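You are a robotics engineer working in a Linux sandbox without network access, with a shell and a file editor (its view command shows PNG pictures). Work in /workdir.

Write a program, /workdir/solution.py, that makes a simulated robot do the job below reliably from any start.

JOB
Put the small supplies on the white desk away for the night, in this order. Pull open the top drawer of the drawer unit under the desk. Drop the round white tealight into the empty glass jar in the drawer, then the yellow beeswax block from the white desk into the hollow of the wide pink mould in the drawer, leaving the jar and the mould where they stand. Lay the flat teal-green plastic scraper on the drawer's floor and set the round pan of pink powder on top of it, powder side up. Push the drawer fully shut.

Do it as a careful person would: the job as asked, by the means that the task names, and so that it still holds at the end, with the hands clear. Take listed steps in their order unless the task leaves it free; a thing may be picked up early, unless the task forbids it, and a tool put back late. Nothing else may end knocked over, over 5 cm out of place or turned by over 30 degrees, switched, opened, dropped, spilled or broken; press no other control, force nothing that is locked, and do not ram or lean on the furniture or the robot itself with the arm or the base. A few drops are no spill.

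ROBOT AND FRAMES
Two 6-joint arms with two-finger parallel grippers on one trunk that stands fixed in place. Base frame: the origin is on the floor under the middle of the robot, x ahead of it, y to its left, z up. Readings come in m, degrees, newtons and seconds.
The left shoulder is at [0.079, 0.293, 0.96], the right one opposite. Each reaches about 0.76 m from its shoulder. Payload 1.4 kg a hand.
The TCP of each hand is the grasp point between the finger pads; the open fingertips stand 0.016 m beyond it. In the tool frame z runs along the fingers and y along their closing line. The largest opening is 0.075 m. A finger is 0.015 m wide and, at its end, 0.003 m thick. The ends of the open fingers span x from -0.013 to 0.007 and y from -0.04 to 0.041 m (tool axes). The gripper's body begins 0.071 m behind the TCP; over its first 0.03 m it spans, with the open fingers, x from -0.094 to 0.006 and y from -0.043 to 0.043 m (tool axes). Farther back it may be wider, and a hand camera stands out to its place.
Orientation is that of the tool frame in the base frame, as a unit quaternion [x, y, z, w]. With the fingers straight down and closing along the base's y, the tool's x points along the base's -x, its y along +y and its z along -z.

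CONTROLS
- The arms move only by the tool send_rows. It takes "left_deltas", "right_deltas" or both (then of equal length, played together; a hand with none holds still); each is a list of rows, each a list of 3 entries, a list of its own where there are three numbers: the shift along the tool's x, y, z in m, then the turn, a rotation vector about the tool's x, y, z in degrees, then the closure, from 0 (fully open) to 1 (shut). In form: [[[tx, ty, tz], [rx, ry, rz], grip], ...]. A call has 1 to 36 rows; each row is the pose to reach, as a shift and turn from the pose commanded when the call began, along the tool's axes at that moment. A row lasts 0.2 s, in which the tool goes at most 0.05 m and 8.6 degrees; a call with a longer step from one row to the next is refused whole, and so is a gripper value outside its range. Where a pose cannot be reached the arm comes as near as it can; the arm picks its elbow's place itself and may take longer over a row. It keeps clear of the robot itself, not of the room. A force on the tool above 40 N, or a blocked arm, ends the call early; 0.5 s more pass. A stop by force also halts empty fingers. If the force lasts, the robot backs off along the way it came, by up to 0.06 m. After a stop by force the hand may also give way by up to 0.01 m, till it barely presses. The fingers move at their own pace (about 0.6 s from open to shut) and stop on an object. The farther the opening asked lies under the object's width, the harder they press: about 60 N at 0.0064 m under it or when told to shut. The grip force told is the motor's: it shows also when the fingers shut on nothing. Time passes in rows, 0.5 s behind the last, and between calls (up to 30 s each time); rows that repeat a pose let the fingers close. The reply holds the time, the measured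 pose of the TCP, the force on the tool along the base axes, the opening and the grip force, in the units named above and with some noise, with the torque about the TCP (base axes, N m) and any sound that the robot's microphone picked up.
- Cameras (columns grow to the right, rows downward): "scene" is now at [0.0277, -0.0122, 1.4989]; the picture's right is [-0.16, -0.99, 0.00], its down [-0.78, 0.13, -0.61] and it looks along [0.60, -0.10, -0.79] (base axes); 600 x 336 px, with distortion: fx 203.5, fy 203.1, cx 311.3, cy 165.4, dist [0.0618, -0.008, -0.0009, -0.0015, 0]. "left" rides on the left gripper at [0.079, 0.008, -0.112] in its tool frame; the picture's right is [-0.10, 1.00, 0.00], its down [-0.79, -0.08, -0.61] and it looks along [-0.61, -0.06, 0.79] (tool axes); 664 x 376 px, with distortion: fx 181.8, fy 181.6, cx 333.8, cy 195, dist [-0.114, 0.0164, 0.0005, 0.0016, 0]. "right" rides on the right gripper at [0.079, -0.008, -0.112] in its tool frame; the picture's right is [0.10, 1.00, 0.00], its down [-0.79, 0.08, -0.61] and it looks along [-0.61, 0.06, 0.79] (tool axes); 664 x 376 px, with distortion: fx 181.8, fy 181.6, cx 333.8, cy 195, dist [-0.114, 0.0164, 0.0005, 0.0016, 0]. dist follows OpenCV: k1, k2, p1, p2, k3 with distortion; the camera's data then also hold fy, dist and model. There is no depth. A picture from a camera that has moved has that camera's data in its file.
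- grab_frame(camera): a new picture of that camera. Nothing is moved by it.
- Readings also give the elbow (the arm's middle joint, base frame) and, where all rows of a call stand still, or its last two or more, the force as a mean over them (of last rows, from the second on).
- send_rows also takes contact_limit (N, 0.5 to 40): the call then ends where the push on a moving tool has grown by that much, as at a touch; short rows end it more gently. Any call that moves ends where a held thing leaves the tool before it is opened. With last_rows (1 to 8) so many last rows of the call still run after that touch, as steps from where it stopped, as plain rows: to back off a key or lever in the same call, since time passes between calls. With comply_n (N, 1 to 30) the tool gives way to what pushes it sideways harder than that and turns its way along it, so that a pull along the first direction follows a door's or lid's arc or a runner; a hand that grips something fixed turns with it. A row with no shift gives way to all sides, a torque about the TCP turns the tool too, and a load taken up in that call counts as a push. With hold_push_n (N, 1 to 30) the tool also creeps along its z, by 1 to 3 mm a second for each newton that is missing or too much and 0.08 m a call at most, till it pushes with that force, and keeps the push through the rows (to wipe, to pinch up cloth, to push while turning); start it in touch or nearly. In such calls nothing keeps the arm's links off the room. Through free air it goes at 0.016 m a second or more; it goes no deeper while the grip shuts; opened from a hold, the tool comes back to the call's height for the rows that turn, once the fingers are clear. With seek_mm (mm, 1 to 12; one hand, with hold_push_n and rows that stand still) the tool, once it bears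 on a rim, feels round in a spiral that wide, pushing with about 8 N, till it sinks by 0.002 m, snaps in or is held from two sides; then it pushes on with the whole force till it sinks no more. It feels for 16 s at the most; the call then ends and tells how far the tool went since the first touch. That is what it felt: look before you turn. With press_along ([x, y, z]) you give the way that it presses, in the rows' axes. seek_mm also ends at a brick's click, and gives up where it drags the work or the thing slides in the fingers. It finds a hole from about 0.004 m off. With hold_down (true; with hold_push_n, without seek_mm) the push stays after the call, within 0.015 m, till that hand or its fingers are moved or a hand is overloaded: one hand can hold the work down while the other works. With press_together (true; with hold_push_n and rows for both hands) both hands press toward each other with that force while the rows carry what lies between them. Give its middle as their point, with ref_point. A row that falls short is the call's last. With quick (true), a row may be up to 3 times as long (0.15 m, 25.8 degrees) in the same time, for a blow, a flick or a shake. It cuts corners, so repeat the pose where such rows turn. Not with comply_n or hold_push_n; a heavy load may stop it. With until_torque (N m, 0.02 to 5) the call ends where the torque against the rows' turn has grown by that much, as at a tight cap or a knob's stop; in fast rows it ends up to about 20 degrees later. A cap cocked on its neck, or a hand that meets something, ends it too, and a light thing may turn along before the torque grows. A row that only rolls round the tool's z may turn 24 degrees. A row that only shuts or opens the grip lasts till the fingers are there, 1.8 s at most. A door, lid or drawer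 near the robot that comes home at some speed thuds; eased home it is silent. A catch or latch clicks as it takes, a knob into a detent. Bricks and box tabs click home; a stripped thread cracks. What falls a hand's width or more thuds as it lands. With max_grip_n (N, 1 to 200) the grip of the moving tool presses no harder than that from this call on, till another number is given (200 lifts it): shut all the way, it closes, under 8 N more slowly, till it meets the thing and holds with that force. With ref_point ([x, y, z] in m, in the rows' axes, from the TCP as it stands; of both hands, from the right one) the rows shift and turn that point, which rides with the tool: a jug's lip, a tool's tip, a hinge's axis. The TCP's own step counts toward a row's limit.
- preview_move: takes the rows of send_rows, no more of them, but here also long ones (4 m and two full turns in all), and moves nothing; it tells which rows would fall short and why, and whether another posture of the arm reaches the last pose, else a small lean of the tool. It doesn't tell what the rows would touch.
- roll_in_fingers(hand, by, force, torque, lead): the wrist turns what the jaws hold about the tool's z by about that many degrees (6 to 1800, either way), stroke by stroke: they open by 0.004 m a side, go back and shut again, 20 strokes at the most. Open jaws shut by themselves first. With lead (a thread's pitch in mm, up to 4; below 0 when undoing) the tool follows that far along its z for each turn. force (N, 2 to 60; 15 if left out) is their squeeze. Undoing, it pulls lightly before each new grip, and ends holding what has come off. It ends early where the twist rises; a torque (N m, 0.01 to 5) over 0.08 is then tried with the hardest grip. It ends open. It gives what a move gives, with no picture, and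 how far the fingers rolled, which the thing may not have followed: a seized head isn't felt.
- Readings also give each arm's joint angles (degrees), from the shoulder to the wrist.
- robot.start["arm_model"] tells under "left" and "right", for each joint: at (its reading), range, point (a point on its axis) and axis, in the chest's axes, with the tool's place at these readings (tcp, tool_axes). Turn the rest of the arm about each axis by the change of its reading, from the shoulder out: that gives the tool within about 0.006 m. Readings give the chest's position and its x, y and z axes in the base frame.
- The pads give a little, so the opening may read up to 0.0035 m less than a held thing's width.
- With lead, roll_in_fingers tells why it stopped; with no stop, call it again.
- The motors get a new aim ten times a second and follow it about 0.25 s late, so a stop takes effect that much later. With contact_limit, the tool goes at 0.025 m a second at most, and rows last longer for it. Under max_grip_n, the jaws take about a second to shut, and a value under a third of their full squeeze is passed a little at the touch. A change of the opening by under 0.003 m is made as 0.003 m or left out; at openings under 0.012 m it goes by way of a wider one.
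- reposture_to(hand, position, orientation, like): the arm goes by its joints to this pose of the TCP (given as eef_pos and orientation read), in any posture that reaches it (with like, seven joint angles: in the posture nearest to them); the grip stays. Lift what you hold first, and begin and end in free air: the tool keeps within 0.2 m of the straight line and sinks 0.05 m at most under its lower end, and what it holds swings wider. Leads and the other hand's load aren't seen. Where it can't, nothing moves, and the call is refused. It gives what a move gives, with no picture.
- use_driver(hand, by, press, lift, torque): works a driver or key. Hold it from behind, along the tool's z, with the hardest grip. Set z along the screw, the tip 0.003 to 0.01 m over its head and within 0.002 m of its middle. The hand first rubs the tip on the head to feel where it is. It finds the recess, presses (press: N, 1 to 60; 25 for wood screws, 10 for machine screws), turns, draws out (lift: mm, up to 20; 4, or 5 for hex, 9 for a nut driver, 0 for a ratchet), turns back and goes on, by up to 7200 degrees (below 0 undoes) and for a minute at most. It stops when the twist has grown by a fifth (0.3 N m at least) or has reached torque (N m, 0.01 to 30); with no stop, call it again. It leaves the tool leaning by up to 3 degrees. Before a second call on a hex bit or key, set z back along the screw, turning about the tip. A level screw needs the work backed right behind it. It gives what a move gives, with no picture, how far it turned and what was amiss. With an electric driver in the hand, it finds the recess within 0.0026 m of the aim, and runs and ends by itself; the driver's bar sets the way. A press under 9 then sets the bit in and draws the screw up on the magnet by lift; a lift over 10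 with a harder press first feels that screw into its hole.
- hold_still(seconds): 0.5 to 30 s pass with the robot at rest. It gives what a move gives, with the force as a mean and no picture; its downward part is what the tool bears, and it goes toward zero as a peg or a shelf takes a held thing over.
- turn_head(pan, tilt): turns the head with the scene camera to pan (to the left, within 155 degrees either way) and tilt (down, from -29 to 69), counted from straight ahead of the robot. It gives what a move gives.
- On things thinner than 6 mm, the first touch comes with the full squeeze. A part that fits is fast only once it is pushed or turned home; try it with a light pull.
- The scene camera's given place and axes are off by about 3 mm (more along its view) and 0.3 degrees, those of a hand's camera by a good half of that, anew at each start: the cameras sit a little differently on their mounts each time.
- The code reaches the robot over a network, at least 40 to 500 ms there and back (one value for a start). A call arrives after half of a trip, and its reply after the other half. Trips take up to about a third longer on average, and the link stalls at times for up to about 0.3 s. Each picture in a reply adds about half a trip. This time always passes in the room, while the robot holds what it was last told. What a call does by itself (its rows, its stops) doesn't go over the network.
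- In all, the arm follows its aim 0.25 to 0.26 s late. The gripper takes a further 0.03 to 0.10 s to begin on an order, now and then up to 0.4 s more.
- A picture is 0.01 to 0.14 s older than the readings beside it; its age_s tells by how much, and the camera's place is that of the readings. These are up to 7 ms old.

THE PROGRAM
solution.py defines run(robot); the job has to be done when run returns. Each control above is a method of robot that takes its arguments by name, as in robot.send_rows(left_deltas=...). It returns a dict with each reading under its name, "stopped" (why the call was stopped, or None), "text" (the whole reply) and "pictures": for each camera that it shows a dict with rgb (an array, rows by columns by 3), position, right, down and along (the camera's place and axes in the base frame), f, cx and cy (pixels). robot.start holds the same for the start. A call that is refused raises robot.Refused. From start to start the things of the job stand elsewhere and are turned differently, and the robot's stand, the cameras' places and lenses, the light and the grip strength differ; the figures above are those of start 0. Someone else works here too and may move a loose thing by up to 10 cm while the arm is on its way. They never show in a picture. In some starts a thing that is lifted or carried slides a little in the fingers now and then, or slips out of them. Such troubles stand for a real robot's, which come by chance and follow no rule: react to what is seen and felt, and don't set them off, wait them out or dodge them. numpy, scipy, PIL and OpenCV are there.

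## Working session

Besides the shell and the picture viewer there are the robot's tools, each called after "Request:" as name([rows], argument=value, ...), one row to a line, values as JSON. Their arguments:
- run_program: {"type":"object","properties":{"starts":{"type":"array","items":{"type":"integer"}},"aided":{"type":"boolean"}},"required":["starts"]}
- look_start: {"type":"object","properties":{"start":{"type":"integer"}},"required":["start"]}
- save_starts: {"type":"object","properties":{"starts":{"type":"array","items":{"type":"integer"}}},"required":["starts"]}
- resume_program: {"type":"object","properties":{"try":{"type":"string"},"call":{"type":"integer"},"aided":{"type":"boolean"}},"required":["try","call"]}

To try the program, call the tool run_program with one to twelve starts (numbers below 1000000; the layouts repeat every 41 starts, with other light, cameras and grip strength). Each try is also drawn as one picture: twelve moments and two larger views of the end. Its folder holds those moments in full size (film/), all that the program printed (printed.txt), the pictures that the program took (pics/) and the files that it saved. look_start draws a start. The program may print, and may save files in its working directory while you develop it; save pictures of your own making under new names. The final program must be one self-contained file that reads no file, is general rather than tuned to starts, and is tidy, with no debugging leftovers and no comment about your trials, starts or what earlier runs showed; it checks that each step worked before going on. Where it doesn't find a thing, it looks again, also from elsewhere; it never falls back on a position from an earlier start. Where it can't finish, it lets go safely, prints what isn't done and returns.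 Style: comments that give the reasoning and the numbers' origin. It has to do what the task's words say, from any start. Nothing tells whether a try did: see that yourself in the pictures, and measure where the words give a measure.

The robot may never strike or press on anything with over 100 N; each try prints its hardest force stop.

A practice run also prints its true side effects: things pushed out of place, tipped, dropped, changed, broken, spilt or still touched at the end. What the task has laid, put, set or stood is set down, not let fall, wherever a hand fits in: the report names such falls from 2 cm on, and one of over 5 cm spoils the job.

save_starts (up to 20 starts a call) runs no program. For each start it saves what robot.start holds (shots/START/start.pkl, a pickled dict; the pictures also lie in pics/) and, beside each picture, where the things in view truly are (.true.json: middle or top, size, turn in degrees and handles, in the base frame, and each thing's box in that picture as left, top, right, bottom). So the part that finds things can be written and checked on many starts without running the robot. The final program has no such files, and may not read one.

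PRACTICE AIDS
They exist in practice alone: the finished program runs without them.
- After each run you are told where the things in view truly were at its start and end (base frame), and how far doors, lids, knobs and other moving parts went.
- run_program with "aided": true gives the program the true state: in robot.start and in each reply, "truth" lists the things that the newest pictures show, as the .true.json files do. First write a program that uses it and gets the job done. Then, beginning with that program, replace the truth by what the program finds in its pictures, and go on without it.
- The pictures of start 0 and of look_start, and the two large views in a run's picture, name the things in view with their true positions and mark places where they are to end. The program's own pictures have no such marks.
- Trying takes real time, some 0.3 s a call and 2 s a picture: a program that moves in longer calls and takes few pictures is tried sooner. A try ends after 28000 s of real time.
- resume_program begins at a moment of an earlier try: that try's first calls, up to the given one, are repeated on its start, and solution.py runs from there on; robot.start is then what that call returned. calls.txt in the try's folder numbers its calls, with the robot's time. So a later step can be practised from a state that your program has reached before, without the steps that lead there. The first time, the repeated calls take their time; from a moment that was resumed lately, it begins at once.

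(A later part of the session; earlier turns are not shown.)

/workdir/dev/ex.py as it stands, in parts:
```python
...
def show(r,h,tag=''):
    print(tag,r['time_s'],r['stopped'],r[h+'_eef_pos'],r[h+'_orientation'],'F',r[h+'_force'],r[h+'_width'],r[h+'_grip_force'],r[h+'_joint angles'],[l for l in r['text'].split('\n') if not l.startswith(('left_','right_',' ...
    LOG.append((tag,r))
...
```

View /workdir/pics/a.png

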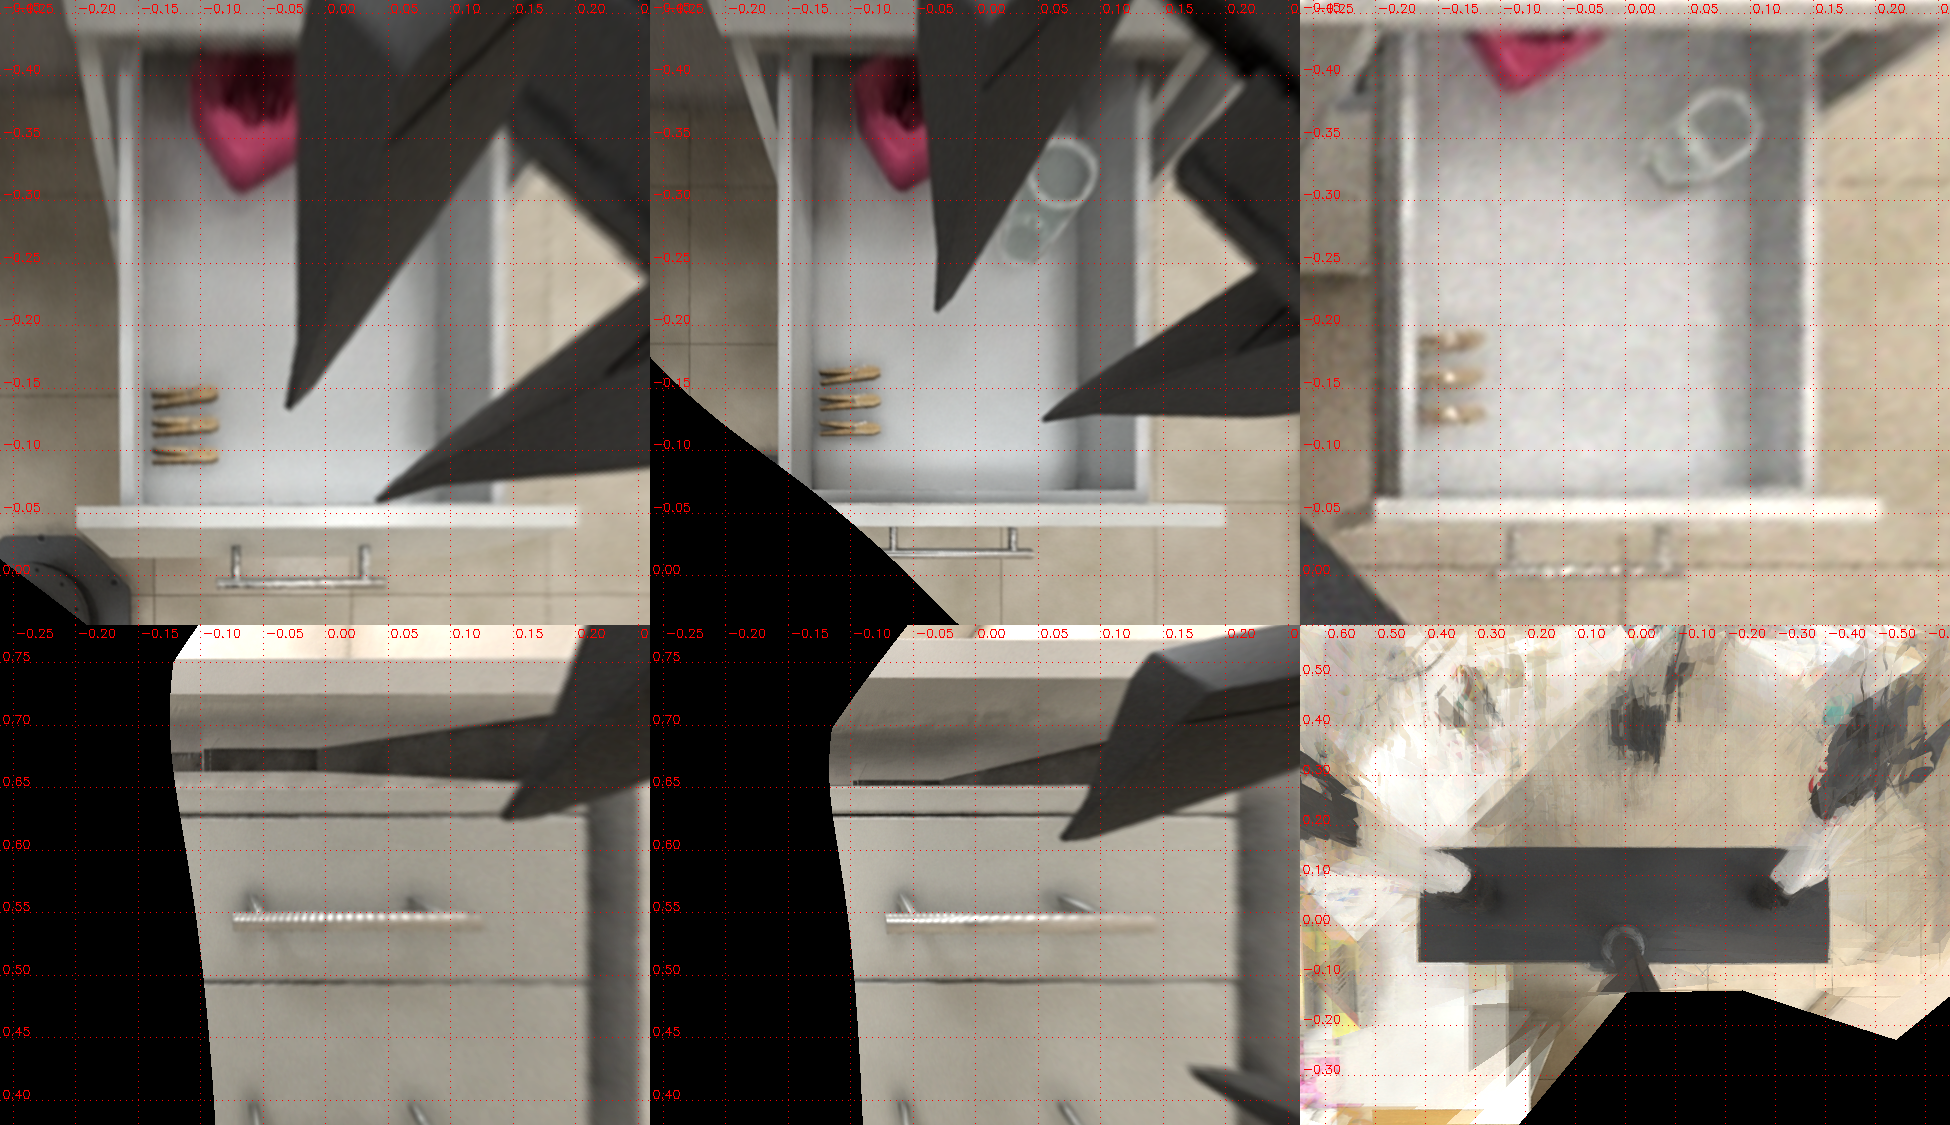

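```bash
cd /workdir
mkdir -p src; cat > src/p1_kin.py <<'E'
import numpy as np
import cv2
from scipy.ndimage import gaussian_filter, gaussian_filter1d, map_coordinates
from scipy.spatial.transform import Rotation

UP = np.array([0.0, 0.0, 1.0])
rad = np.radians


class Trouble(Exception):
    """A step that cannot be finished; the text says why."""


# ---------------------------------------------------------------- kinematics
# Link lengths are those of robot.start["arm_model"], brought to its zero posture. Joints are
# signed so that both arms share one model: azimuth, shoulder, elbow, wrist pitch, yaw and roll.
SIDE = {"left": 1.0, "right": -1.0}
UPPER, FORE, FORE_RISE, WRIST = 0.264, 0.245, 0.06, 0.074
WRIST_TO_TCP = np.array([0.044, 0.0, 0.1663])          # tool axes
LINK_TO_TOOL = np.array([[0, 0, 1.0], [0, 1, 0], [-1, 0, 0]])
# The joints' ranges less 3 degrees; the elbow stays 8 degrees short of straight (13.8).
Q_LOW = rad([-140, -60, 22, -85, -80, -115])
Q_HIGH = rad([140, 115, 168, 85, 80, 115])


def turn(axis, angle):
    """Rotation matrices about x (0), y (1) or z (2), for any array of angles."""
    c, s = np.cos(angle), np.sin(angle)
    i, j = (axis + 1) % 3, (axis + 2) % 3
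    m = np.zeros(np.shape(angle) + (3, 3))
    m[..., axis, axis] = 1
    m[..., i, i] = m[..., j, j] = c
    m[..., j, i], m[..., i, j] = s, -s
    return m


def unit(v):
    return v / np.maximum(np.linalg.norm(v, axis=-1, keepdims=True), 1e-12)


def wrap(angle, period=2 * np.pi):
    return (angle + period / 2) % period - period / 2


def apply(rot, v):
    return (rot @ np.asarray(v, float)[..., None])[..., 0]


def combos(*axes):
    """All combinations of the given values, as flat arrays."""
    return [g.ravel() for g in np.meshgrid(*axes, indexing="ij")]


def mount(hand):
    return np.array([0.06, 0.3 * SIDE[hand], 0.96])


def tool_axes(azimuth, pitch, yaw, roll):
    return turn(2, azimuth) @ turn(1, pitch) @ turn(2, yaw) @ turn(0, roll) @ LINK_TO_TOOL


def tool_angles(q):
    """The four angles that make up the tool's orientation."""
    return np.stack([q[..., 0], q[..., 1:4].sum(-1) - np.pi / 2, q[..., 4], q[..., 5]], -1)


def forward(hand, q):
    """TCP, tool axes and points along the links (shoulder, elbow, the forearm's root, wrist
    pitch joint, wrist centre, wrist yaw motor)."""
    base = turn(2, q[..., 0])
    upper = base @ turn(1, q[..., 1])
    fore = upper @ turn(1, q[..., 2] - np.pi / 2)
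    link = fore @ turn(1, q[..., 3])
    shoulder = mount(hand) + 0.02 * base[..., 0]
    elbow = shoulder + UPPER * upper[..., 2]
    root = elbow + FORE_RISE * fore[..., 2]
    pitch = root + FORE * fore[..., 0]
    wrist = pitch + WRIST * link[..., 0]
    rot = link @ turn(2, q[..., 4]) @ turn(0, q[..., 5]) @ LINK_TO_TOOL
    points = np.stack([shoulder, elbow, root, pitch, wrist, wrist + 0.052 * link[..., 2]], -2)
    return wrist + rot @ WRIST_TO_TCP, rot, points


def wrist_angles(hand, pos, rot):
    wrist = pos - rot @ WRIST_TO_TCP - mount(hand)
    azimuth = np.arctan2(wrist[..., 1], wrist[..., 0])
    m = turn(2, -azimuth) @ rot @ LINK_TO_TOOL.T
    return wrist, np.stack([azimuth, np.arctan2(-m[..., 2, 0], m[..., 0, 0]),
                            np.arcsin(np.clip(m[..., 1, 0], -1, 1)),
                            np.arctan2(-m[..., 1, 2], m[..., 1, 1])], -1)


def inverse(hand, pos, rot):
    """Joint angles, elbow up. Beyond the reach the elbow reads straight, which is out of range."""
    wrist, angles = wrist_angles(hand, pos, rot)
    azimuth, pitch, yaw, roll = np.moveaxis(angles, -1, 0)
    r = np.hypot(wrist[..., 0], wrist[..., 1]) - 0.02 - WRIST * np.cos(pitch)
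    z = wrist[..., 2] + WRIST * np.sin(pitch)
    fore = np.hypot(FORE, FORE_RISE)
    bend = np.arccos(np.clip((r * r + z * z - UPPER ** 2 - fore ** 2) / (2 * UPPER * fore), -1, 1))
    shoulder = np.arctan2(r, z) - np.arctan2(fore * np.sin(bend), UPPER + fore * np.cos(bend))
    elbow = bend + np.arctan2(FORE_RISE, FORE)
    return np.stack([azimuth, shoulder, elbow, pitch - shoulder - elbow + np.pi / 2, yaw, roll], -1)


def slack(q):
    """How far the tightest joint is from its end; negative when out of range."""
    return np.minimum(q - Q_LOW, Q_HIGH - q).min(-1)


def pointing(yaw, tilt):
    """Tool axes with a level closing line. The camera is on the side opposite to the heading
    `yaw`; a positive tilt swings the fingers toward that heading and lowers the camera."""
    return turn(2, yaw) @ turn(1, -np.asarray(tilt)) @ np.diag([-1.0, 1.0, -1.0])


E
cat > src/p2_world.py <<'E'
# ------------------------------------------------------------------ the room
# The furniture was measured in calibrated pictures. Its place and heading are found anew at
# every start. The desk frame has its origin on the floor under the shut top handle, with `a`
# the way the drawer opens, `u` along the desk's edge (toward its free end) and z up.
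DESK_TOP, DESK_EDGE, DESK_END, DESK_START = 0.75, -0.002, 0.236, -0.98
CLEAR_DEPTH = 0.34                  # the strip in front of the cord, where the supplies lie
TRAVEL = 0.535                      # of the drawer
BAR_Z, BAR_WIDTH = 0.57, 0.012      # the handle
PANEL_FACE, PANEL_BACK, PANEL_TOP, PANEL_HALF = -0.04, -0.058, 0.63, 0.2
FLOOR_Z, WALL_TOP, INNER_HALF, INNER_FRONT, INNER_BACK = 0.537, 0.608, 0.16, -0.068, -0.614
# Length, width, height and corner radius of the loose things.
SIZE = {"tealight": (0.038, 0.038, 0.017, 0.019), "block": (0.045, 0.03, 0.016, 0.002),
        "scraper": (0.075, 0.05, 0.007, 0.005), "pan": (0.05, 0.05, 0.012, 0.025),
        "roller": (0.08, 0.038, 0.016, 0.012), "jar": (0.063, 0.063, 0.068, 0.0315),
        "mould": (0.112, 0.112, 0.035, 0.056), "pegs": (0.09, 0.09, 0.015, 0.002)}

# The hand as spheres (x, y, z, radius in tool axes), from pictures of it. A finger is a triangular
# plate that thickens from 3 mm at the tip to 24 mm at the root; its y counts from the pad.
TIP = 0.016
FINGER = np.array([[0.004, 0.002, 0.014, 0.002], [-0.004, 0.002, 0.014, 0.002],
                   [0.002, 0.005, -0.004, 0.005], [-0.017, 0.005, -0.004, 0.005],
                   [-0.001, 0.008, -0.026, 0.008], [-0.034, 0.008, -0.026, 0.008],
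                   [-0.004, 0.012, -0.05, 0.012], [-0.045, 0.012, -0.05, 0.012],
                   [-0.083, 0.012, -0.062, 0.012]])
BODY = np.array([[x, y, -0.074, 0.014] for x in (-0.082, -0.044, -0.006) for y in (-0.032, 0, 0.032)]
                + [[-0.044, 0, z, 0.034] for z in (-0.105, -0.135, -0.17)]
                + [[-0.085, 0, -0.1, 0.016], [0.01, 0, -0.122, 0.012], [0.045, 0, -0.122, 0.012]])
CAMERA_BALL = np.array([0.086, 0.008, -0.121, 0.018])
TIPS = 8                            # the first spheres of a hand are those of its fingertips
# The arm as spheres: between which two points of forward(), how far along, and the radius.
LINKS = np.array([[5, 5, 0, 0.043], [3, 4, 0.5, 0.04], [3, 3, 0, 0.045], [2, 3, 0.8, 0.038],
                  [2, 3, 0.6, 0.038], [2, 3, 0.4, 0.038], [2, 3, 0.2, 0.04], [2, 2, 0, 0.045],
                  [1, 1, 0, 0.05], [0, 1, 0.75, 0.04]])


class Thing:
    """A loose thing: the middle of its foot (base frame) and the heading of its long side."""

    def __init__(self, name, pos, yaw=0.0):
        self.name, self.pos, self.yaw = name, np.array(pos, float), float(yaw)
        self.length, self.width, self.height, self.corner = SIZE[name]
        self.round = self.length == self.width

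    def solid(self):
        return (*self.pos[:2], self.yaw, self.length / 2, self.width / 2, self.corner,
                self.pos[2], self.pos[2] + self.height)


def distance(points, solid):
    """Signed distance to an upright prism (x, y, yaw, half length, half width, corner radius,
    bottom, top)."""
    x, y, yaw, half_l, half_w, corner, low, high = solid
    dx, dy, c, s = points[..., 0] - x, points[..., 1] - y, np.cos(yaw), np.sin(yaw)
    a = np.abs(c * dx + s * dy) - (half_l - corner)
    b = np.abs(c * dy - s * dx) - (half_w - corner)
    flat = np.sqrt(np.maximum(a, 0) ** 2 + np.maximum(b, 0) ** 2) + np.minimum(np.maximum(a, b), 0) - corner
    tall = np.maximum(low - points[..., 2], points[..., 2] - high)
    return np.sqrt(np.maximum(flat, 0) ** 2 + np.maximum(tall, 0) ** 2) + np.minimum(np.maximum(flat, tall), 0)


class World:
    """What is known of the room."""

    def __init__(self):
        self.origin, self.heading = None, 0.0
        self.opening = 0.0
        self.things = {}

    @property
    def axes(self):
        return turn(2, self.heading)

    def point(self, a, u, z):
        return self.origin + np.stack(np.broadcast_arrays(a, u, z), -1) @ self.axes.T

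    def local(self, points):
        return (points - self.origin) @ self.axes

    def box(self, a0, a1, u0, u1, z0, z1):
        x, y, _ = self.point((a0 + a1) / 2, (u0 + u1) / 2, 0.0)
        return x, y, self.heading, (a1 - a0) / 2, (u1 - u0) / 2, 0.0, z0, z1

    def in_drawer(self, pos):
        return pos[2] < PANEL_TOP

    def slide_to(self, opening):
        """Note the drawer's new opening; what stands in it rides along."""
        for thing in self.things.values():
            if self.in_drawer(thing.pos):
                thing.pos = thing.pos + (opening - self.opening) * self.axes[:, 0]
        self.opening = opening

    def solids(self, skip=()):
        """The obstacles by name: the robot's own stand, the furniture and the loose things."""
        found = {"platform": (0.04, 0, 0, 0.115, 0.41, 0, 0.865, 0.9),
                 "column": (0, 0, 0, 0.07, 0.07, 0.07, 0, 1.6)}
        if self.origin is not None:
            s = self.opening
            found.update(
                desk=self.box(-1.0, DESK_EDGE, -1.6, DESK_END, 0.725, DESK_TOP),
                cord=self.box(-0.39, -CLEAR_DEPTH, -0.5, 0.2, DESK_TOP, 0.76),
                clutter=self.box(-1.0, -0.385, -1.6, DESK_END, DESK_TOP, 0.875),
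                shelf=self.box(-1.0, -0.68, -1.6, 0.0, DESK_TOP, 1.25),
                side_desk=self.box(-0.33, 1.2, -1.6, DESK_START, 0.0, 0.9),
                unit=self.box(-0.7, PANEL_FACE, -0.205, DESK_END, 0.0, 0.65),
                low_handle=self.box(PANEL_FACE, 0.006, -0.085, 0.085, 0.39, 0.42),
                panel=self.box(s + PANEL_BACK, s + PANEL_FACE, -PANEL_HALF, PANEL_HALF, 0.497, PANEL_TOP),
                handle=self.box(s + PANEL_FACE, s + 0.006, -0.085, 0.085, BAR_Z - 0.006, BAR_Z + 0.006))
            if s > 0.02:
                found.update(
                    floor=self.box(PANEL_FACE, s + PANEL_FACE, -0.175, 0.175, 0.51, FLOOR_Z),
                    front_wall=self.box(s + INNER_FRONT, s + PANEL_BACK, -0.175, 0.175, 0.51, WALL_TOP),
                    near_wall=self.box(PANEL_FACE, s + PANEL_FACE, -0.175, -INNER_HALF, 0.51, WALL_TOP),
                    far_wall=self.box(PANEL_FACE, s + PANEL_FACE, INNER_HALF, 0.175, 0.51, WALL_TOP))
        found.update({name: thing.solid() for name, thing in self.things.items()})
        return {name: solid for name, solid in found.items() if name not in skip}


E
cat > src/p3_arm.py <<'E'
# -------------------------------------------------------------------- an arm
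# A joint comes to rest this far short of its command, against the way it last moved (friction).
DEAD_BAND = rad([0.22, 0.68, 0.65, 0.42, 0.38, 0.3])
LEVER = np.array([0.45, 0.45, 0.35, 0.25, 0.18, 0.1])      # m of travel for a radian of each joint
FULL_OPEN = 0.075


class Arm:
    """One arm. Postures `q` are joint readings; poses are where the tool truly is."""

    def __init__(self, robot, hand, world):
        self.robot, self.hand, self.world = robot, hand, world
        self.other = None
        # The true tool axes differ from the read ones by an offset in each of tool_angles(),
        # while the TCP stays within a few mm. The offsets are learnt from the hand's pictures.
        self.offset, self.offset_cov = np.zeros(4), np.eye(4) * rad(2.0) ** 2
        self.band = np.stack([-DEAD_BAND, DEAD_BAND])
        self.grip, self.load = 0.0, np.zeros((0, 4))
        self.note(robot.start)
        self.command = self.q.copy()

    def note(self, reply):
        self.reply = reply
        self.pos = np.array(reply[self.hand + "_eef_pos"], float)
        self.q = inverse(self.hand, self.pos, Rotation.from_quat(reply[self.hand + "_orientation"]).as_matrix())
        self.width = reply[self.hand + "_width"]

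    def pose(self, q=None):
        q = self.q if q is None else q
        return forward(self.hand, q)[0], tool_axes(*np.moveaxis(tool_angles(q) + self.offset, -1, 0))

    def solve(self, pos, rot):
        angles = wrist_angles(self.hand, pos, rot)[1] - self.offset
        return inverse(self.hand, pos, tool_axes(*np.moveaxis(angles, -1, 0)))

    # ---- clearance
    def spheres(self, q, width=None):
        """Centres and radii: fingertips, the rest of the hand, what it holds, and the arm."""
        pad = [0, (self.width if width is None else width) / 2, 0, 0]
        fingers = np.stack([FINGER + pad, (FINGER + pad) * [1, -1, 1, 1]], 1).reshape(-1, 4)
        balls = np.vstack([fingers, BODY, CAMERA_BALL * [1, SIDE[self.hand], 1, 1], self.load])
        pos, _, points = forward(self.hand, q)
        on_hand = pos[..., None, :] + balls[:, :3] @ np.swapaxes(self.pose(q)[1], -1, -2)
        first, second, share = LINKS[:, 0].astype(int), LINKS[:, 1].astype(int), LINKS[:, 2:3]
        on_arm = points[..., first, :] * (1 - share) + points[..., second, :] * share
        return np.concatenate([on_hand, on_arm], -2), np.r_[balls[:, 3], LINKS[:, 3]]

    def clearance(self, q, width=None, skip=(), touch=()):
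        """The least gap to anything, for each posture; -1 where a joint is out of range. Solids in
        `skip` do not count, those in `touch` only for what lies behind the fingertips."""
        q = np.asarray(q)
        gaps = np.full(q.shape[:-1], -1.0)
        valid = slack(q) > 0
        if not valid.any():
            return gaps
        centres, radii = self.spheres(q[valid], width)
        centres = centres.astype(np.float32)
        least = np.full(len(centres), 1.0)
        for name, solid in self.world.solids(skip).items():
            gap = distance(centres, np.float32(solid)) - radii
            if name == "platform":
                gap[:, -1] = 1.0            # the upper arm is mounted on it
            least = np.minimum(least, gap[:, TIPS if name in touch else 0:].min(1))
        theirs, their_radii = self.other.spheres(self.other.q)
        for centre, radius in zip(theirs[-len(LINKS) - 8::2], their_radii[-len(LINKS) - 8::2]):
            gap = np.linalg.norm(centres[:, ::2] - centre, axis=-1) - radii[::2] - radius
            least = np.minimum(least, gap.min(1) - 0.04)
        # The camera on its rod can fold back against its own arm.
        camera = centres[:, 2 * len(FINGER) + len(BODY), None]
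        gap = np.linalg.norm(camera - centres[:, -len(LINKS) + 1:], axis=-1) - radii[-len(LINKS) + 1:]
        gaps[valid] = np.minimum(least, gap.min(1) - CAMERA_BALL[3])
        return gaps

    # ---- moving
    def send(self, commands, grips, **limits):
        """Play commanded postures as rows. False if the robot stopped or fell short."""
        for start in range(0, len(commands), 36):
            pos0, rot0, _ = forward(self.hand, self.command)
            pos, rot, _ = forward(self.hand, commands[start:start + 36])
            turns = Rotation.from_matrix(rot0.T @ rot).as_rotvec(degrees=True)
            rows = [[shift.tolist(), spin.tolist(), float(grip)]
                    for shift, spin, grip in zip((pos - pos0) @ rot0, turns, grips[start:])]
            reply = self.robot.send_rows(**{self.hand + "_deltas": rows}, **limits)
            self.note(reply)
            self.other.note(reply)
            if reply["stopped"] or "out of reach" in reply["text"]:
                self.command = self.q.copy()        # the robot now holds about where it is
                return False
            self.command = commands[start:start + 36][-1]
        return True

    def follow(self, path, speed=0.15, free=True):
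        """Go through the postures of `path` at `speed` (m/s), easing in and out. Each joint is
        commanded ahead by its dead band; in `free` air the band is measured anew afterwards."""
        path = np.vstack([self.q, path])
        pos, rot, _ = forward(self.hand, path)
        spin = Rotation.from_matrix(np.swapaxes(rot[:-1], 1, 2) @ rot[1:]).magnitude()
        # Turning counts as 0.33 m a radian, which keeps a row under the robot's 8.6 degrees.
        steps = np.max([np.linalg.norm(np.diff(pos, axis=0), axis=1), 0.33 * spin,
                        0.25 * np.abs(np.diff(path, axis=0)).max(1)], axis=0)
        along = np.r_[0, np.cumsum(steps + 1e-9)]
        count = int(np.ceil(along[-1] / (0.2 * speed))) + 1
        pace = np.minimum(1, 0.4 * np.minimum(np.arange(count + 1) + 1, np.arange(count, -1, -1) + 1))
        pace = np.r_[pace[:-1], pace[-2:-1], pace[-1:]] if count > 3 else pace
        marks = np.cumsum(pace) / pace.sum() * along[-1]
        wanted = np.stack([np.interp(marks, along, joint) for joint in path.T], 1)
        lead, commands = self.command - self.q, []
        for step, q in zip(np.diff(np.vstack([self.q, wanted]), axis=0), wanted):
            lead = np.clip(lead + 10 * step, *self.band)
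            commands.append(q + lead)
        before = self.q
        done = self.send(self.spaced(commands), [self.grip] * 1000)
        if done and free:
            last = path[-1] - np.array([np.interp(along[-1] - 0.015, along, joint) for joint in path.T])
            moved = (np.abs(last) > rad(0.2)) & (np.abs(self.q - before) > rad(0.2))
            lag = np.clip(self.command - self.q, -2.5 * DEAD_BAND, 2.5 * DEAD_BAND)
            self.band[0] = np.where(moved & (last < 0), np.minimum(lag, 0), self.band[0])
            self.band[1] = np.where(moved & (last > 0), np.maximum(lag, 0), self.band[1])
        return done

    def spaced(self, commands):
        """The commands, with more put between any two that are too far apart for one row."""
        rows = [self.command]
        for q in commands:
            (pos0, pos1), (rot0, rot1), _ = forward(self.hand, np.stack([rows[-1], q]))
            size = max(np.linalg.norm(pos1 - pos0) / 0.044, Rotation.from_matrix(rot0.T @ rot1).magnitude() / rad(7.6))
            rows.extend(np.linspace(rows[-1], q, int(size) + 2)[1:])
        return np.array(rows[1:])

    def line(self, pos, rot=None):
        """Postures along the straight way from here to a pose."""
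        pos0, rot0 = self.pose()
        rot = rot0 if rot is None else rot
        spin = Rotation.from_matrix(rot0.T @ rot).as_rotvec()
        count = int(max(np.linalg.norm(pos - pos0) / 0.01, np.linalg.norm(spin) / 0.05)) + 2
        share = np.linspace(0, 1, count)[1:, None]
        return self.solve(pos0 + share * (pos - pos0), rot0 @ Rotation.from_rotvec(share * spin).as_matrix())

    def move(self, pos, rot=None, speed=0.08, free=True):
        """Go straight to a pose, as far as the joints allow."""
        path = self.line(pos, rot)
        return self.follow(np.clip(path, Q_LOW - rad(2), Q_HIGH + rad(2)), speed, free)

    def settle(self, pos, rot, within=0.0012):
        """Go straight to a pose in free air and correct until the readings agree."""
        for _ in range(4):
            self.move(pos, rot)
            now, axes = self.pose()
            if np.linalg.norm(now - pos) < within and Rotation.from_matrix(axes.T @ rot).magnitude() < rad(0.8):
                break

    def fingers(self, opening, force=None):
        """Open to a width, or with `force` shut on whatever lies between the pads."""
        self.grip = 1.0 if force else float(np.clip(1 - opening / FULL_OPEN, 0, 1))
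        limits = {"max_grip_n": force} if force else {}
        rows = 7 if force else 3
        self.send(np.tile(self.command, (rows, 1)), [self.grip] * rows, **limits)


# -------------------------------------------------------------- finding a way
def find_way(start, goal, postures, gap_at, low, high, rng):
    """A clear way between two points of some space, by two random trees that grow together.
    `postures` maps points to joint angles and `gap_at` postures to their spare clearance."""
    def steps(a, b):
        qa, qb = postures(np.stack([a, b]))
        return np.linspace(a, b, int(max(np.abs((qb - qa) * LEVER).sum(), 0.2 * np.abs(b - a).max()) / 0.015) + 2)

    def reach(a, b):
        """The last clear point on the way from a to b, and whether that is b."""
        points = steps(a, b)
        q = postures(points)
        bad = gap_at(q) < 0
        bad[1:] |= np.abs(np.diff(q, axis=0)).max(1) > 0.35
        bad[0] = False
        return (points[max(bad.argmax() - 2, 0)], False) if bad.any() else (b, True)

    trees = [[(start, None)], [(goal, None)]]
    way = [start, goal] if reach(start, goal)[1] else None
    for count in range(500):
        if way:
            break
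        grown, other = trees[count % 2], trees[1 - count % 2]
        spread = rng.choice([0.08, 0.16, 0.3]) * (high - low)
        aim = np.clip(start + rng.random() * (goal - start) + rng.normal(size=len(start)) * spread, low, high)
        ends = []
        for tree in (grown, other):
            near = min(tree, key=lambda node: np.abs((node[0] - aim) / (high - low)).sum())
            aim, met = reach(near[0], aim)
            tree.append((aim, near))
            ends.append(tree[-1])
        if met:
            halves = [[], []]
            for half, node in zip(halves, ends[::-1] if count % 2 else ends):
                while node:
                    half.append(node[0])
                    node = node[1]
            way = halves[0][::-1] + halves[1][1:]
    if way is None:
        return None
    for _ in range(40 if len(way) > 2 else 0):      # take short cuts
        i, j = np.sort(rng.integers(0, len(way) - 1, 2))
        a, b = (way[k] + rng.random() * (way[k + 1] - way[k]) for k in (i, j))
        if i < j and reach(a, b)[1]:
            way = way[:i + 1] + [a, b] + way[j + 1:]
    return postures(np.vstack([steps(a, b)[1:] for a, b in zip(way, way[1:])]))


E
cat > src/dev_log.py <<'E'


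# ---- development only
import pickle as _pk, time as _tm, traceback as _tb
class _Spy:
    def __init__(s, robot):
        s._r = robot; s.log = [("start", {}, robot.start)]; s.start = robot.start; s.Refused = robot.Refused
        s.truth = {}; s._t(robot.start); s.f = open("trace.txt", "w")
    def _t(s, r):
        for t in r.get("truth") or []: s.truth[t["name"]] = t
    def __getattr__(s, name):
        def call(**k):
            r = getattr(s._r, name)(**k); s.log.append((name, k, r)); s._t(r)
            extra = [l for l in r["text"].split("\n") if not l.startswith(("left_", "right_", "chest", "head", "time_s", "taken")) and "allow" not in l]
            h = "left" if "left_deltas" in k else "right" if "right_deltas" in k else k.get("hand")
            if h and h + "_eef_pos" in r:
                s.f.write(f"  #{len(s.log)-1} {r['time_s']} {h[0]} n={len(k.get(h+'_deltas', []))} {r[h+'_eef_pos']} F{r[h+'_force']} w={r[h+'_width']} g={r[h+'_grip_force']} {r['stopped'] or ''} {extra or ''}\n")
            else: s.f.write(f"  #{len(s.log)-1} {name} {k} {extra or ''}\n")
            s.f.flush(); return r
        return call
    def say(s, *a):
        s.f.write(" ".join(str(x) for x in a) + "\n"); s.f.flush()
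    def dump(s):
        for n, k, r in s.log:
            for p in r.get("pictures", {}).values():
                if "rgb" in p and not isinstance(p["rgb"], bytes): p["rgb"] = cv2.imencode(".png", p["rgb"])[1].tobytes()
        _pk.dump(s.log, open("log.pkl", "wb"))
np.set_printoptions(precision=4, suppress=True, linewidth=200)
E
cat > src/p6_drawer.py <<'E'
# ------------------------------------------------------------------ travelling
def parked(hand):
    """Folded, hand down, swung out to its own side: clear of the work and of the head's view."""
    return rad([88.0 * SIDE[hand], -5, 98, 80, 0, 0])


def travel(arm, goal, rng, margin=0.025):
    """Take an empty hand to a posture, round everything that is known."""
    ends = np.stack([arm.q, goal])
    for share in (1.0, 0.6, 0.3):
        way = find_way(arm.q, goal, lambda q: q, spare_gap(arm, ends, share * margin), Q_LOW, Q_HIGH, rng)
        if way is not None:
            return arm.follow(way, 0.2)
    raise Trouble("no clear way for the %s arm" % arm.hand)


def spare_gap(arm, ends, margin):
    """Clearance beyond the margin. Near an end that is itself tighter, the margin shrinks to suit."""
    tight = arm.clearance(np.clip(ends, Q_LOW + 1e-3, Q_HIGH - 1e-3)) - 0.002

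    def gap_at(q):
        away = np.abs((q[:, None] - ends) * LEVER).sum(-1)
        near = np.where(away.min(1, keepdims=True) < 0.04, np.clip(q, Q_LOW + 1e-3, Q_HIGH - 1e-3), q)
        return arm.clearance(near) - np.minimum(margin, (tight + 0.1 * away).min(1))
    return gap_at


# ------------------------------------------------------------------ the drawer
DRAWER_JAW = 0.042          # the opening that comes at the handle or the panel


def drawer_holds(world):
    """Ways to hold the shut drawer: TCP, tool axes, thickness held and a cost for each."""
    # The bar, from the front and above. The hand may be swung about its closing line.
    u, pitch, swing, flip = combos([-0.04, -0.02, 0, 0.02, 0.04], rad(np.arange(10, 71, 10)),
                                   rad(np.arange(-50, 51, 10)), [0, np.pi])
    facing = np.array([[0, 0, -1.0], [1, 0, 0], [0, -1, 0]])
    rot = turn(1, -pitch) @ facing @ turn(1, swing) @ turn(2, flip)
    bar = (world.point(0.0, u, BAR_Z) + 0.002 * (world.axes @ rot)[..., 2], world.axes @ rot,
           np.full(len(u), BAR_WIDTH), 0.3 * swing ** 2 + 2 * np.abs(u) + 0.2 * (pitch - 0.5) ** 2)
    # The top edge of the front panel, from above; of use once the drawer is out from under the desk.
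    u, swing, flip = combos(np.arange(-0.15, 0.151, 0.03), rad(np.arange(-30, 51, 10)), [0.5 * np.pi, -0.5 * np.pi])
    rot = world.axes @ pointing(flip, swing)
    panel = (world.point((PANEL_FACE + PANEL_BACK) / 2, u, PANEL_TOP - 0.017) - TIP * rot[..., 2], rot,
             np.full(len(u), PANEL_FACE - PANEL_BACK), 0.25 + 0.3 * swing ** 2 + np.abs(u))
    return [np.concatenate(pair) for pair in zip(bar, panel)]


def plan_slide(arms, world, goal):
    """The hold that takes the drawer toward the opening `goal` in the fewest grips: the arm, its
    pose, the thickness held and the opening at which it has to let go."""
    pos, rot, thick, cost = drawer_holds(world)
    now, out = world.opening, world.axes[:, 0]
    stops = np.linspace(now, goal, int(abs(goal - now) / 0.03) + 2)
    gaps = []
    try:
        for stop in stops:
            world.slide_to(stop)
            at = pos + stop * out
            gaps.append([np.min([
                arm.clearance(arm.solve(at, rot), DRAWER_JAW, skip=("handle",), touch=("front_wall",)) + 0.002,
                arm.clearance(arm.solve(at - 0.05 * rot[..., 2], rot), DRAWER_JAW),
                slack(arm.solve(at, rot)) * 0.15 + 0.002], axis=0) for arm in arms])
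    finally:
        world.slide_to(now)
    gaps = np.array(gaps)                           # stop, arm, hold
    # Backward from the goal: the cheapest chain of grips from each stop on.
    rest, first = np.r_[np.full(len(stops) - 1, np.inf), 0.0], {}
    for i in range(len(stops) - 2, -1, -1):
        least = np.minimum.accumulate(gaps[i:], axis=0)[1:]
        total = np.where(least > 0.005, 1 + cost + 0.006 / np.clip(least, 1e-3, 0.02), np.inf) + rest[i + 1:, None, None]
        rest[i], first[i] = total.min(), np.unravel_index(total.argmin(), total.shape)
    if not np.isfinite(rest[0]):
        return None
    span, which, k = first[0]
    return arms[which], pos[k] + now * out, rot[k], thick[k], stops[span + 1]


E
cat > dev/sim.py <<'E'
import sys,pickle,json,glob,time
exec(''.join(open(f).read() for f in sorted(glob.glob('/workdir/src/p*.py'))))
np.set_printoptions(precision=3,suppress=True,linewidth=200)
NAMES={'tealight':'tealight','yellow beeswax block':'block','green plastic wax scraper':'scraper','pan of pink mica':'pan','red glue tape roller':'roller','spare candle jar':'jar','flat pink lotus mould':'mould'}
class Fake:
    def __init__(s,n): s.start=pickle.load(open(f'/workdir/shots/{n}/start.pkl','rb'))
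def truth(s):
    th={}
    for c in ['scene','left','right']:
        for t in json.load(open(f'/workdir/shots/{s}/pics/000_{c}.true.json'))['things']: th[t['name']]=t
    return th
def fill(w,T):
    dr=T['top drawer unit drawer'];w.heading=np.arctan2(dr['axis'][1],dr['axis'][0]);w.opening=dr['now']
    w.origin=np.array(dr['handles'][0])-w.axes[:,0]*dr['now'];w.origin[2]=0
    for k,n in NAMES.items():
        if k in T: w.things[n]=Thing(n,[*T[k]['centre'][:2],T[k]['foot_top_z'][0]],rad(T[k]['yaw']))
def setup(s):
    w=World();fill(w,truth(s));r=Fake(s);A=[Arm(r,h,w) for h in SIDE];A[0].other,A[1].other=A[1],A[0]
    for a in A: a.q=parked(a.hand)
    return w,A
def load(run):
    L=pickle.load(open(run+'/log.pkl','rb'))
    for n,k,r in L:
        for p in r.get('pictures',{}).values():
            if isinstance(p['rgb'],bytes): p['rgb']=cv2.imdecode(np.frombuffer(p['rgb'],np.uint8),1)
    return L
E
cat > t.py <<'E'
exec(open('dev/sim.py').read())
seen=set();rng=np.random.default_rng(0)
for s in range(40):
    w,A=setup(s);key=tuple(w.origin.round(2))
    if key in seen: continue
    seen.add(key);o=f'{s} {w.origin[:2]} ';t=time.time()
    while w.opening<.529:
        P=plan_slide(A,w,.53)
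        if P is None: o+='FAIL';break
        arm,p,R,th,stop=P;l=w.local(p);z=R[:,2]@w.axes
        o+=f'| {arm.hand[0]} {"bar" if th<.015 else "pan"} u={l[1]:.2f} z={z.round(2)} ->{stop:.2f} '
        q=arm.solve(p-.05*R[:,2],R);arm.width=DRAWER_JAW
        way=find_way(arm.q,q,lambda q:q,spare_gap(arm,np.stack([arm.q,q]),.025),Q_LOW,Q_HIGH,rng);o+=f'way {None if way is None else len(way)}'
        w.slide_to(stop)
    print(o,round(time.time()-t,1))
E
python3 t.py
```

```text
0 [ 0.645 -0.034] | r bar u=0.00 z=[-0.75  0.17 -0.63] ->0.53 way 160 0.6
1 [0.645 0.037] | l bar u=-0.04 z=[-0.66  0.64 -0.38] ->0.12 way 200| r bar u=-0.00 z=[-0.93 -0.17 -0.34] ->0.53 way 173 1.2
2 [0.574 0.108] | r bar u=-0.00 z=[-0.85 -0.17 -0.49] ->0.15 way 180| r bar u=-0.00 z=[-0.81 -0.5  -0.3 ] ->0.53 way 180 1.4
5 [0.48  0.332] | l bar u=0.00 z=[-0.56  0.77 -0.32] ->0.27 way 194| r bar u=0.00 z=[-0.88  0.34 -0.32] ->0.53 way 179 0.8
7 [ 0.47  -0.382] | r bar u=-0.00 z=[-0.66 -0.64 -0.38] ->0.27 way 176| l bar u=-0.00 z=[-0.85 -0.17 -0.49] ->0.53 way 173 0.8
8 [0.48  0.232] | r bar u=-0.04 z=[-0.66  0.5  -0.56] ->0.53 way 177 0.4
9 [0.38  0.332] | l bar u=0.00 z=[-0.81  0.5  -0.3 ] ->0.15 way 183| r bar u=0.00 z=[-0.93  0.17 -0.34] ->0.53 way 189 1.2
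11 [0.43  0.232] | r bar u=-0.02 z=[-0.81  0.34 -0.47] ->0.53 way 184 0.5
13 [ 0.42  -0.332] | r bar u=-0.00 z=[-0.75 -0.5  -0.43] ->0.18 way 162| l bar u=-0.00 z=[-0.88 -0.34 -0.32] ->0.53 way 186 1.2
14 [ 0.47  -0.282] | r bar u=-0.00 z=[-0.66 -0.64 -0.38] ->0.15 way 179| l bar u=-0.00 z=[-0.85 -0.17 -0.49] ->0.53 way 176 1.0
15 [0.43  0.182] | r bar u=0.00 z=[-0.85  0.17 -0.49] ->0.53 way 179 0.5
16 [0.53  0.282] | l bar u=0.00 z=[-0.56  0.77 -0.32] ->0.18 way 213| r bar u=0.00 z=[-0.75  0.5  -0.43] ->0.53 way 175 0.8
18 [0.53  0.382] | l bar u=0.00 z=[-0.66  0.64 -0.38] ->0.24 way 180| r bar u=-0.02 z=[-0.75  0.5  -0.43] ->0.53 way 178 0.8
20 [ 0.52  -0.232] | r bar u=-0.00 z=[-0.66 -0.64 -0.38] ->0.09 way 177| l bar u=0.02 z=[-0.75 -0.5  -0.43] ->0.53 way 177 1.0
22 [ 0.602 -0.008] | l bar u=0.00 z=[-0.87  0.   -0.5 ] ->0.53 way 169 0.6
26 [ 0.52  -0.332] | r bar u=-0.00 z=[-0.56 -0.77 -0.32] ->0.24 way 185| l bar u=-0.00 z=[-0.81 -0.34 -0.47] ->0.53 way 174 0.9
27 [0.645 0.107] | l bar u=-0.02 z=[-0.75  0.5  -0.43] ->0.18 way 188| r bar u=-0.00 z=[-0.88 -0.34 -0.32] ->0.53 way 175 1.3
30 [ 0.574 -0.034] | r bar u=-0.00 z=[-0.87 -0.   -0.5 ] ->0.53 way 162 0.5
34 [0.48  0.132] | r bar u=0.00 z=[-0.75  0.5  -0.43] ->0.53 way 175 0.4
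```

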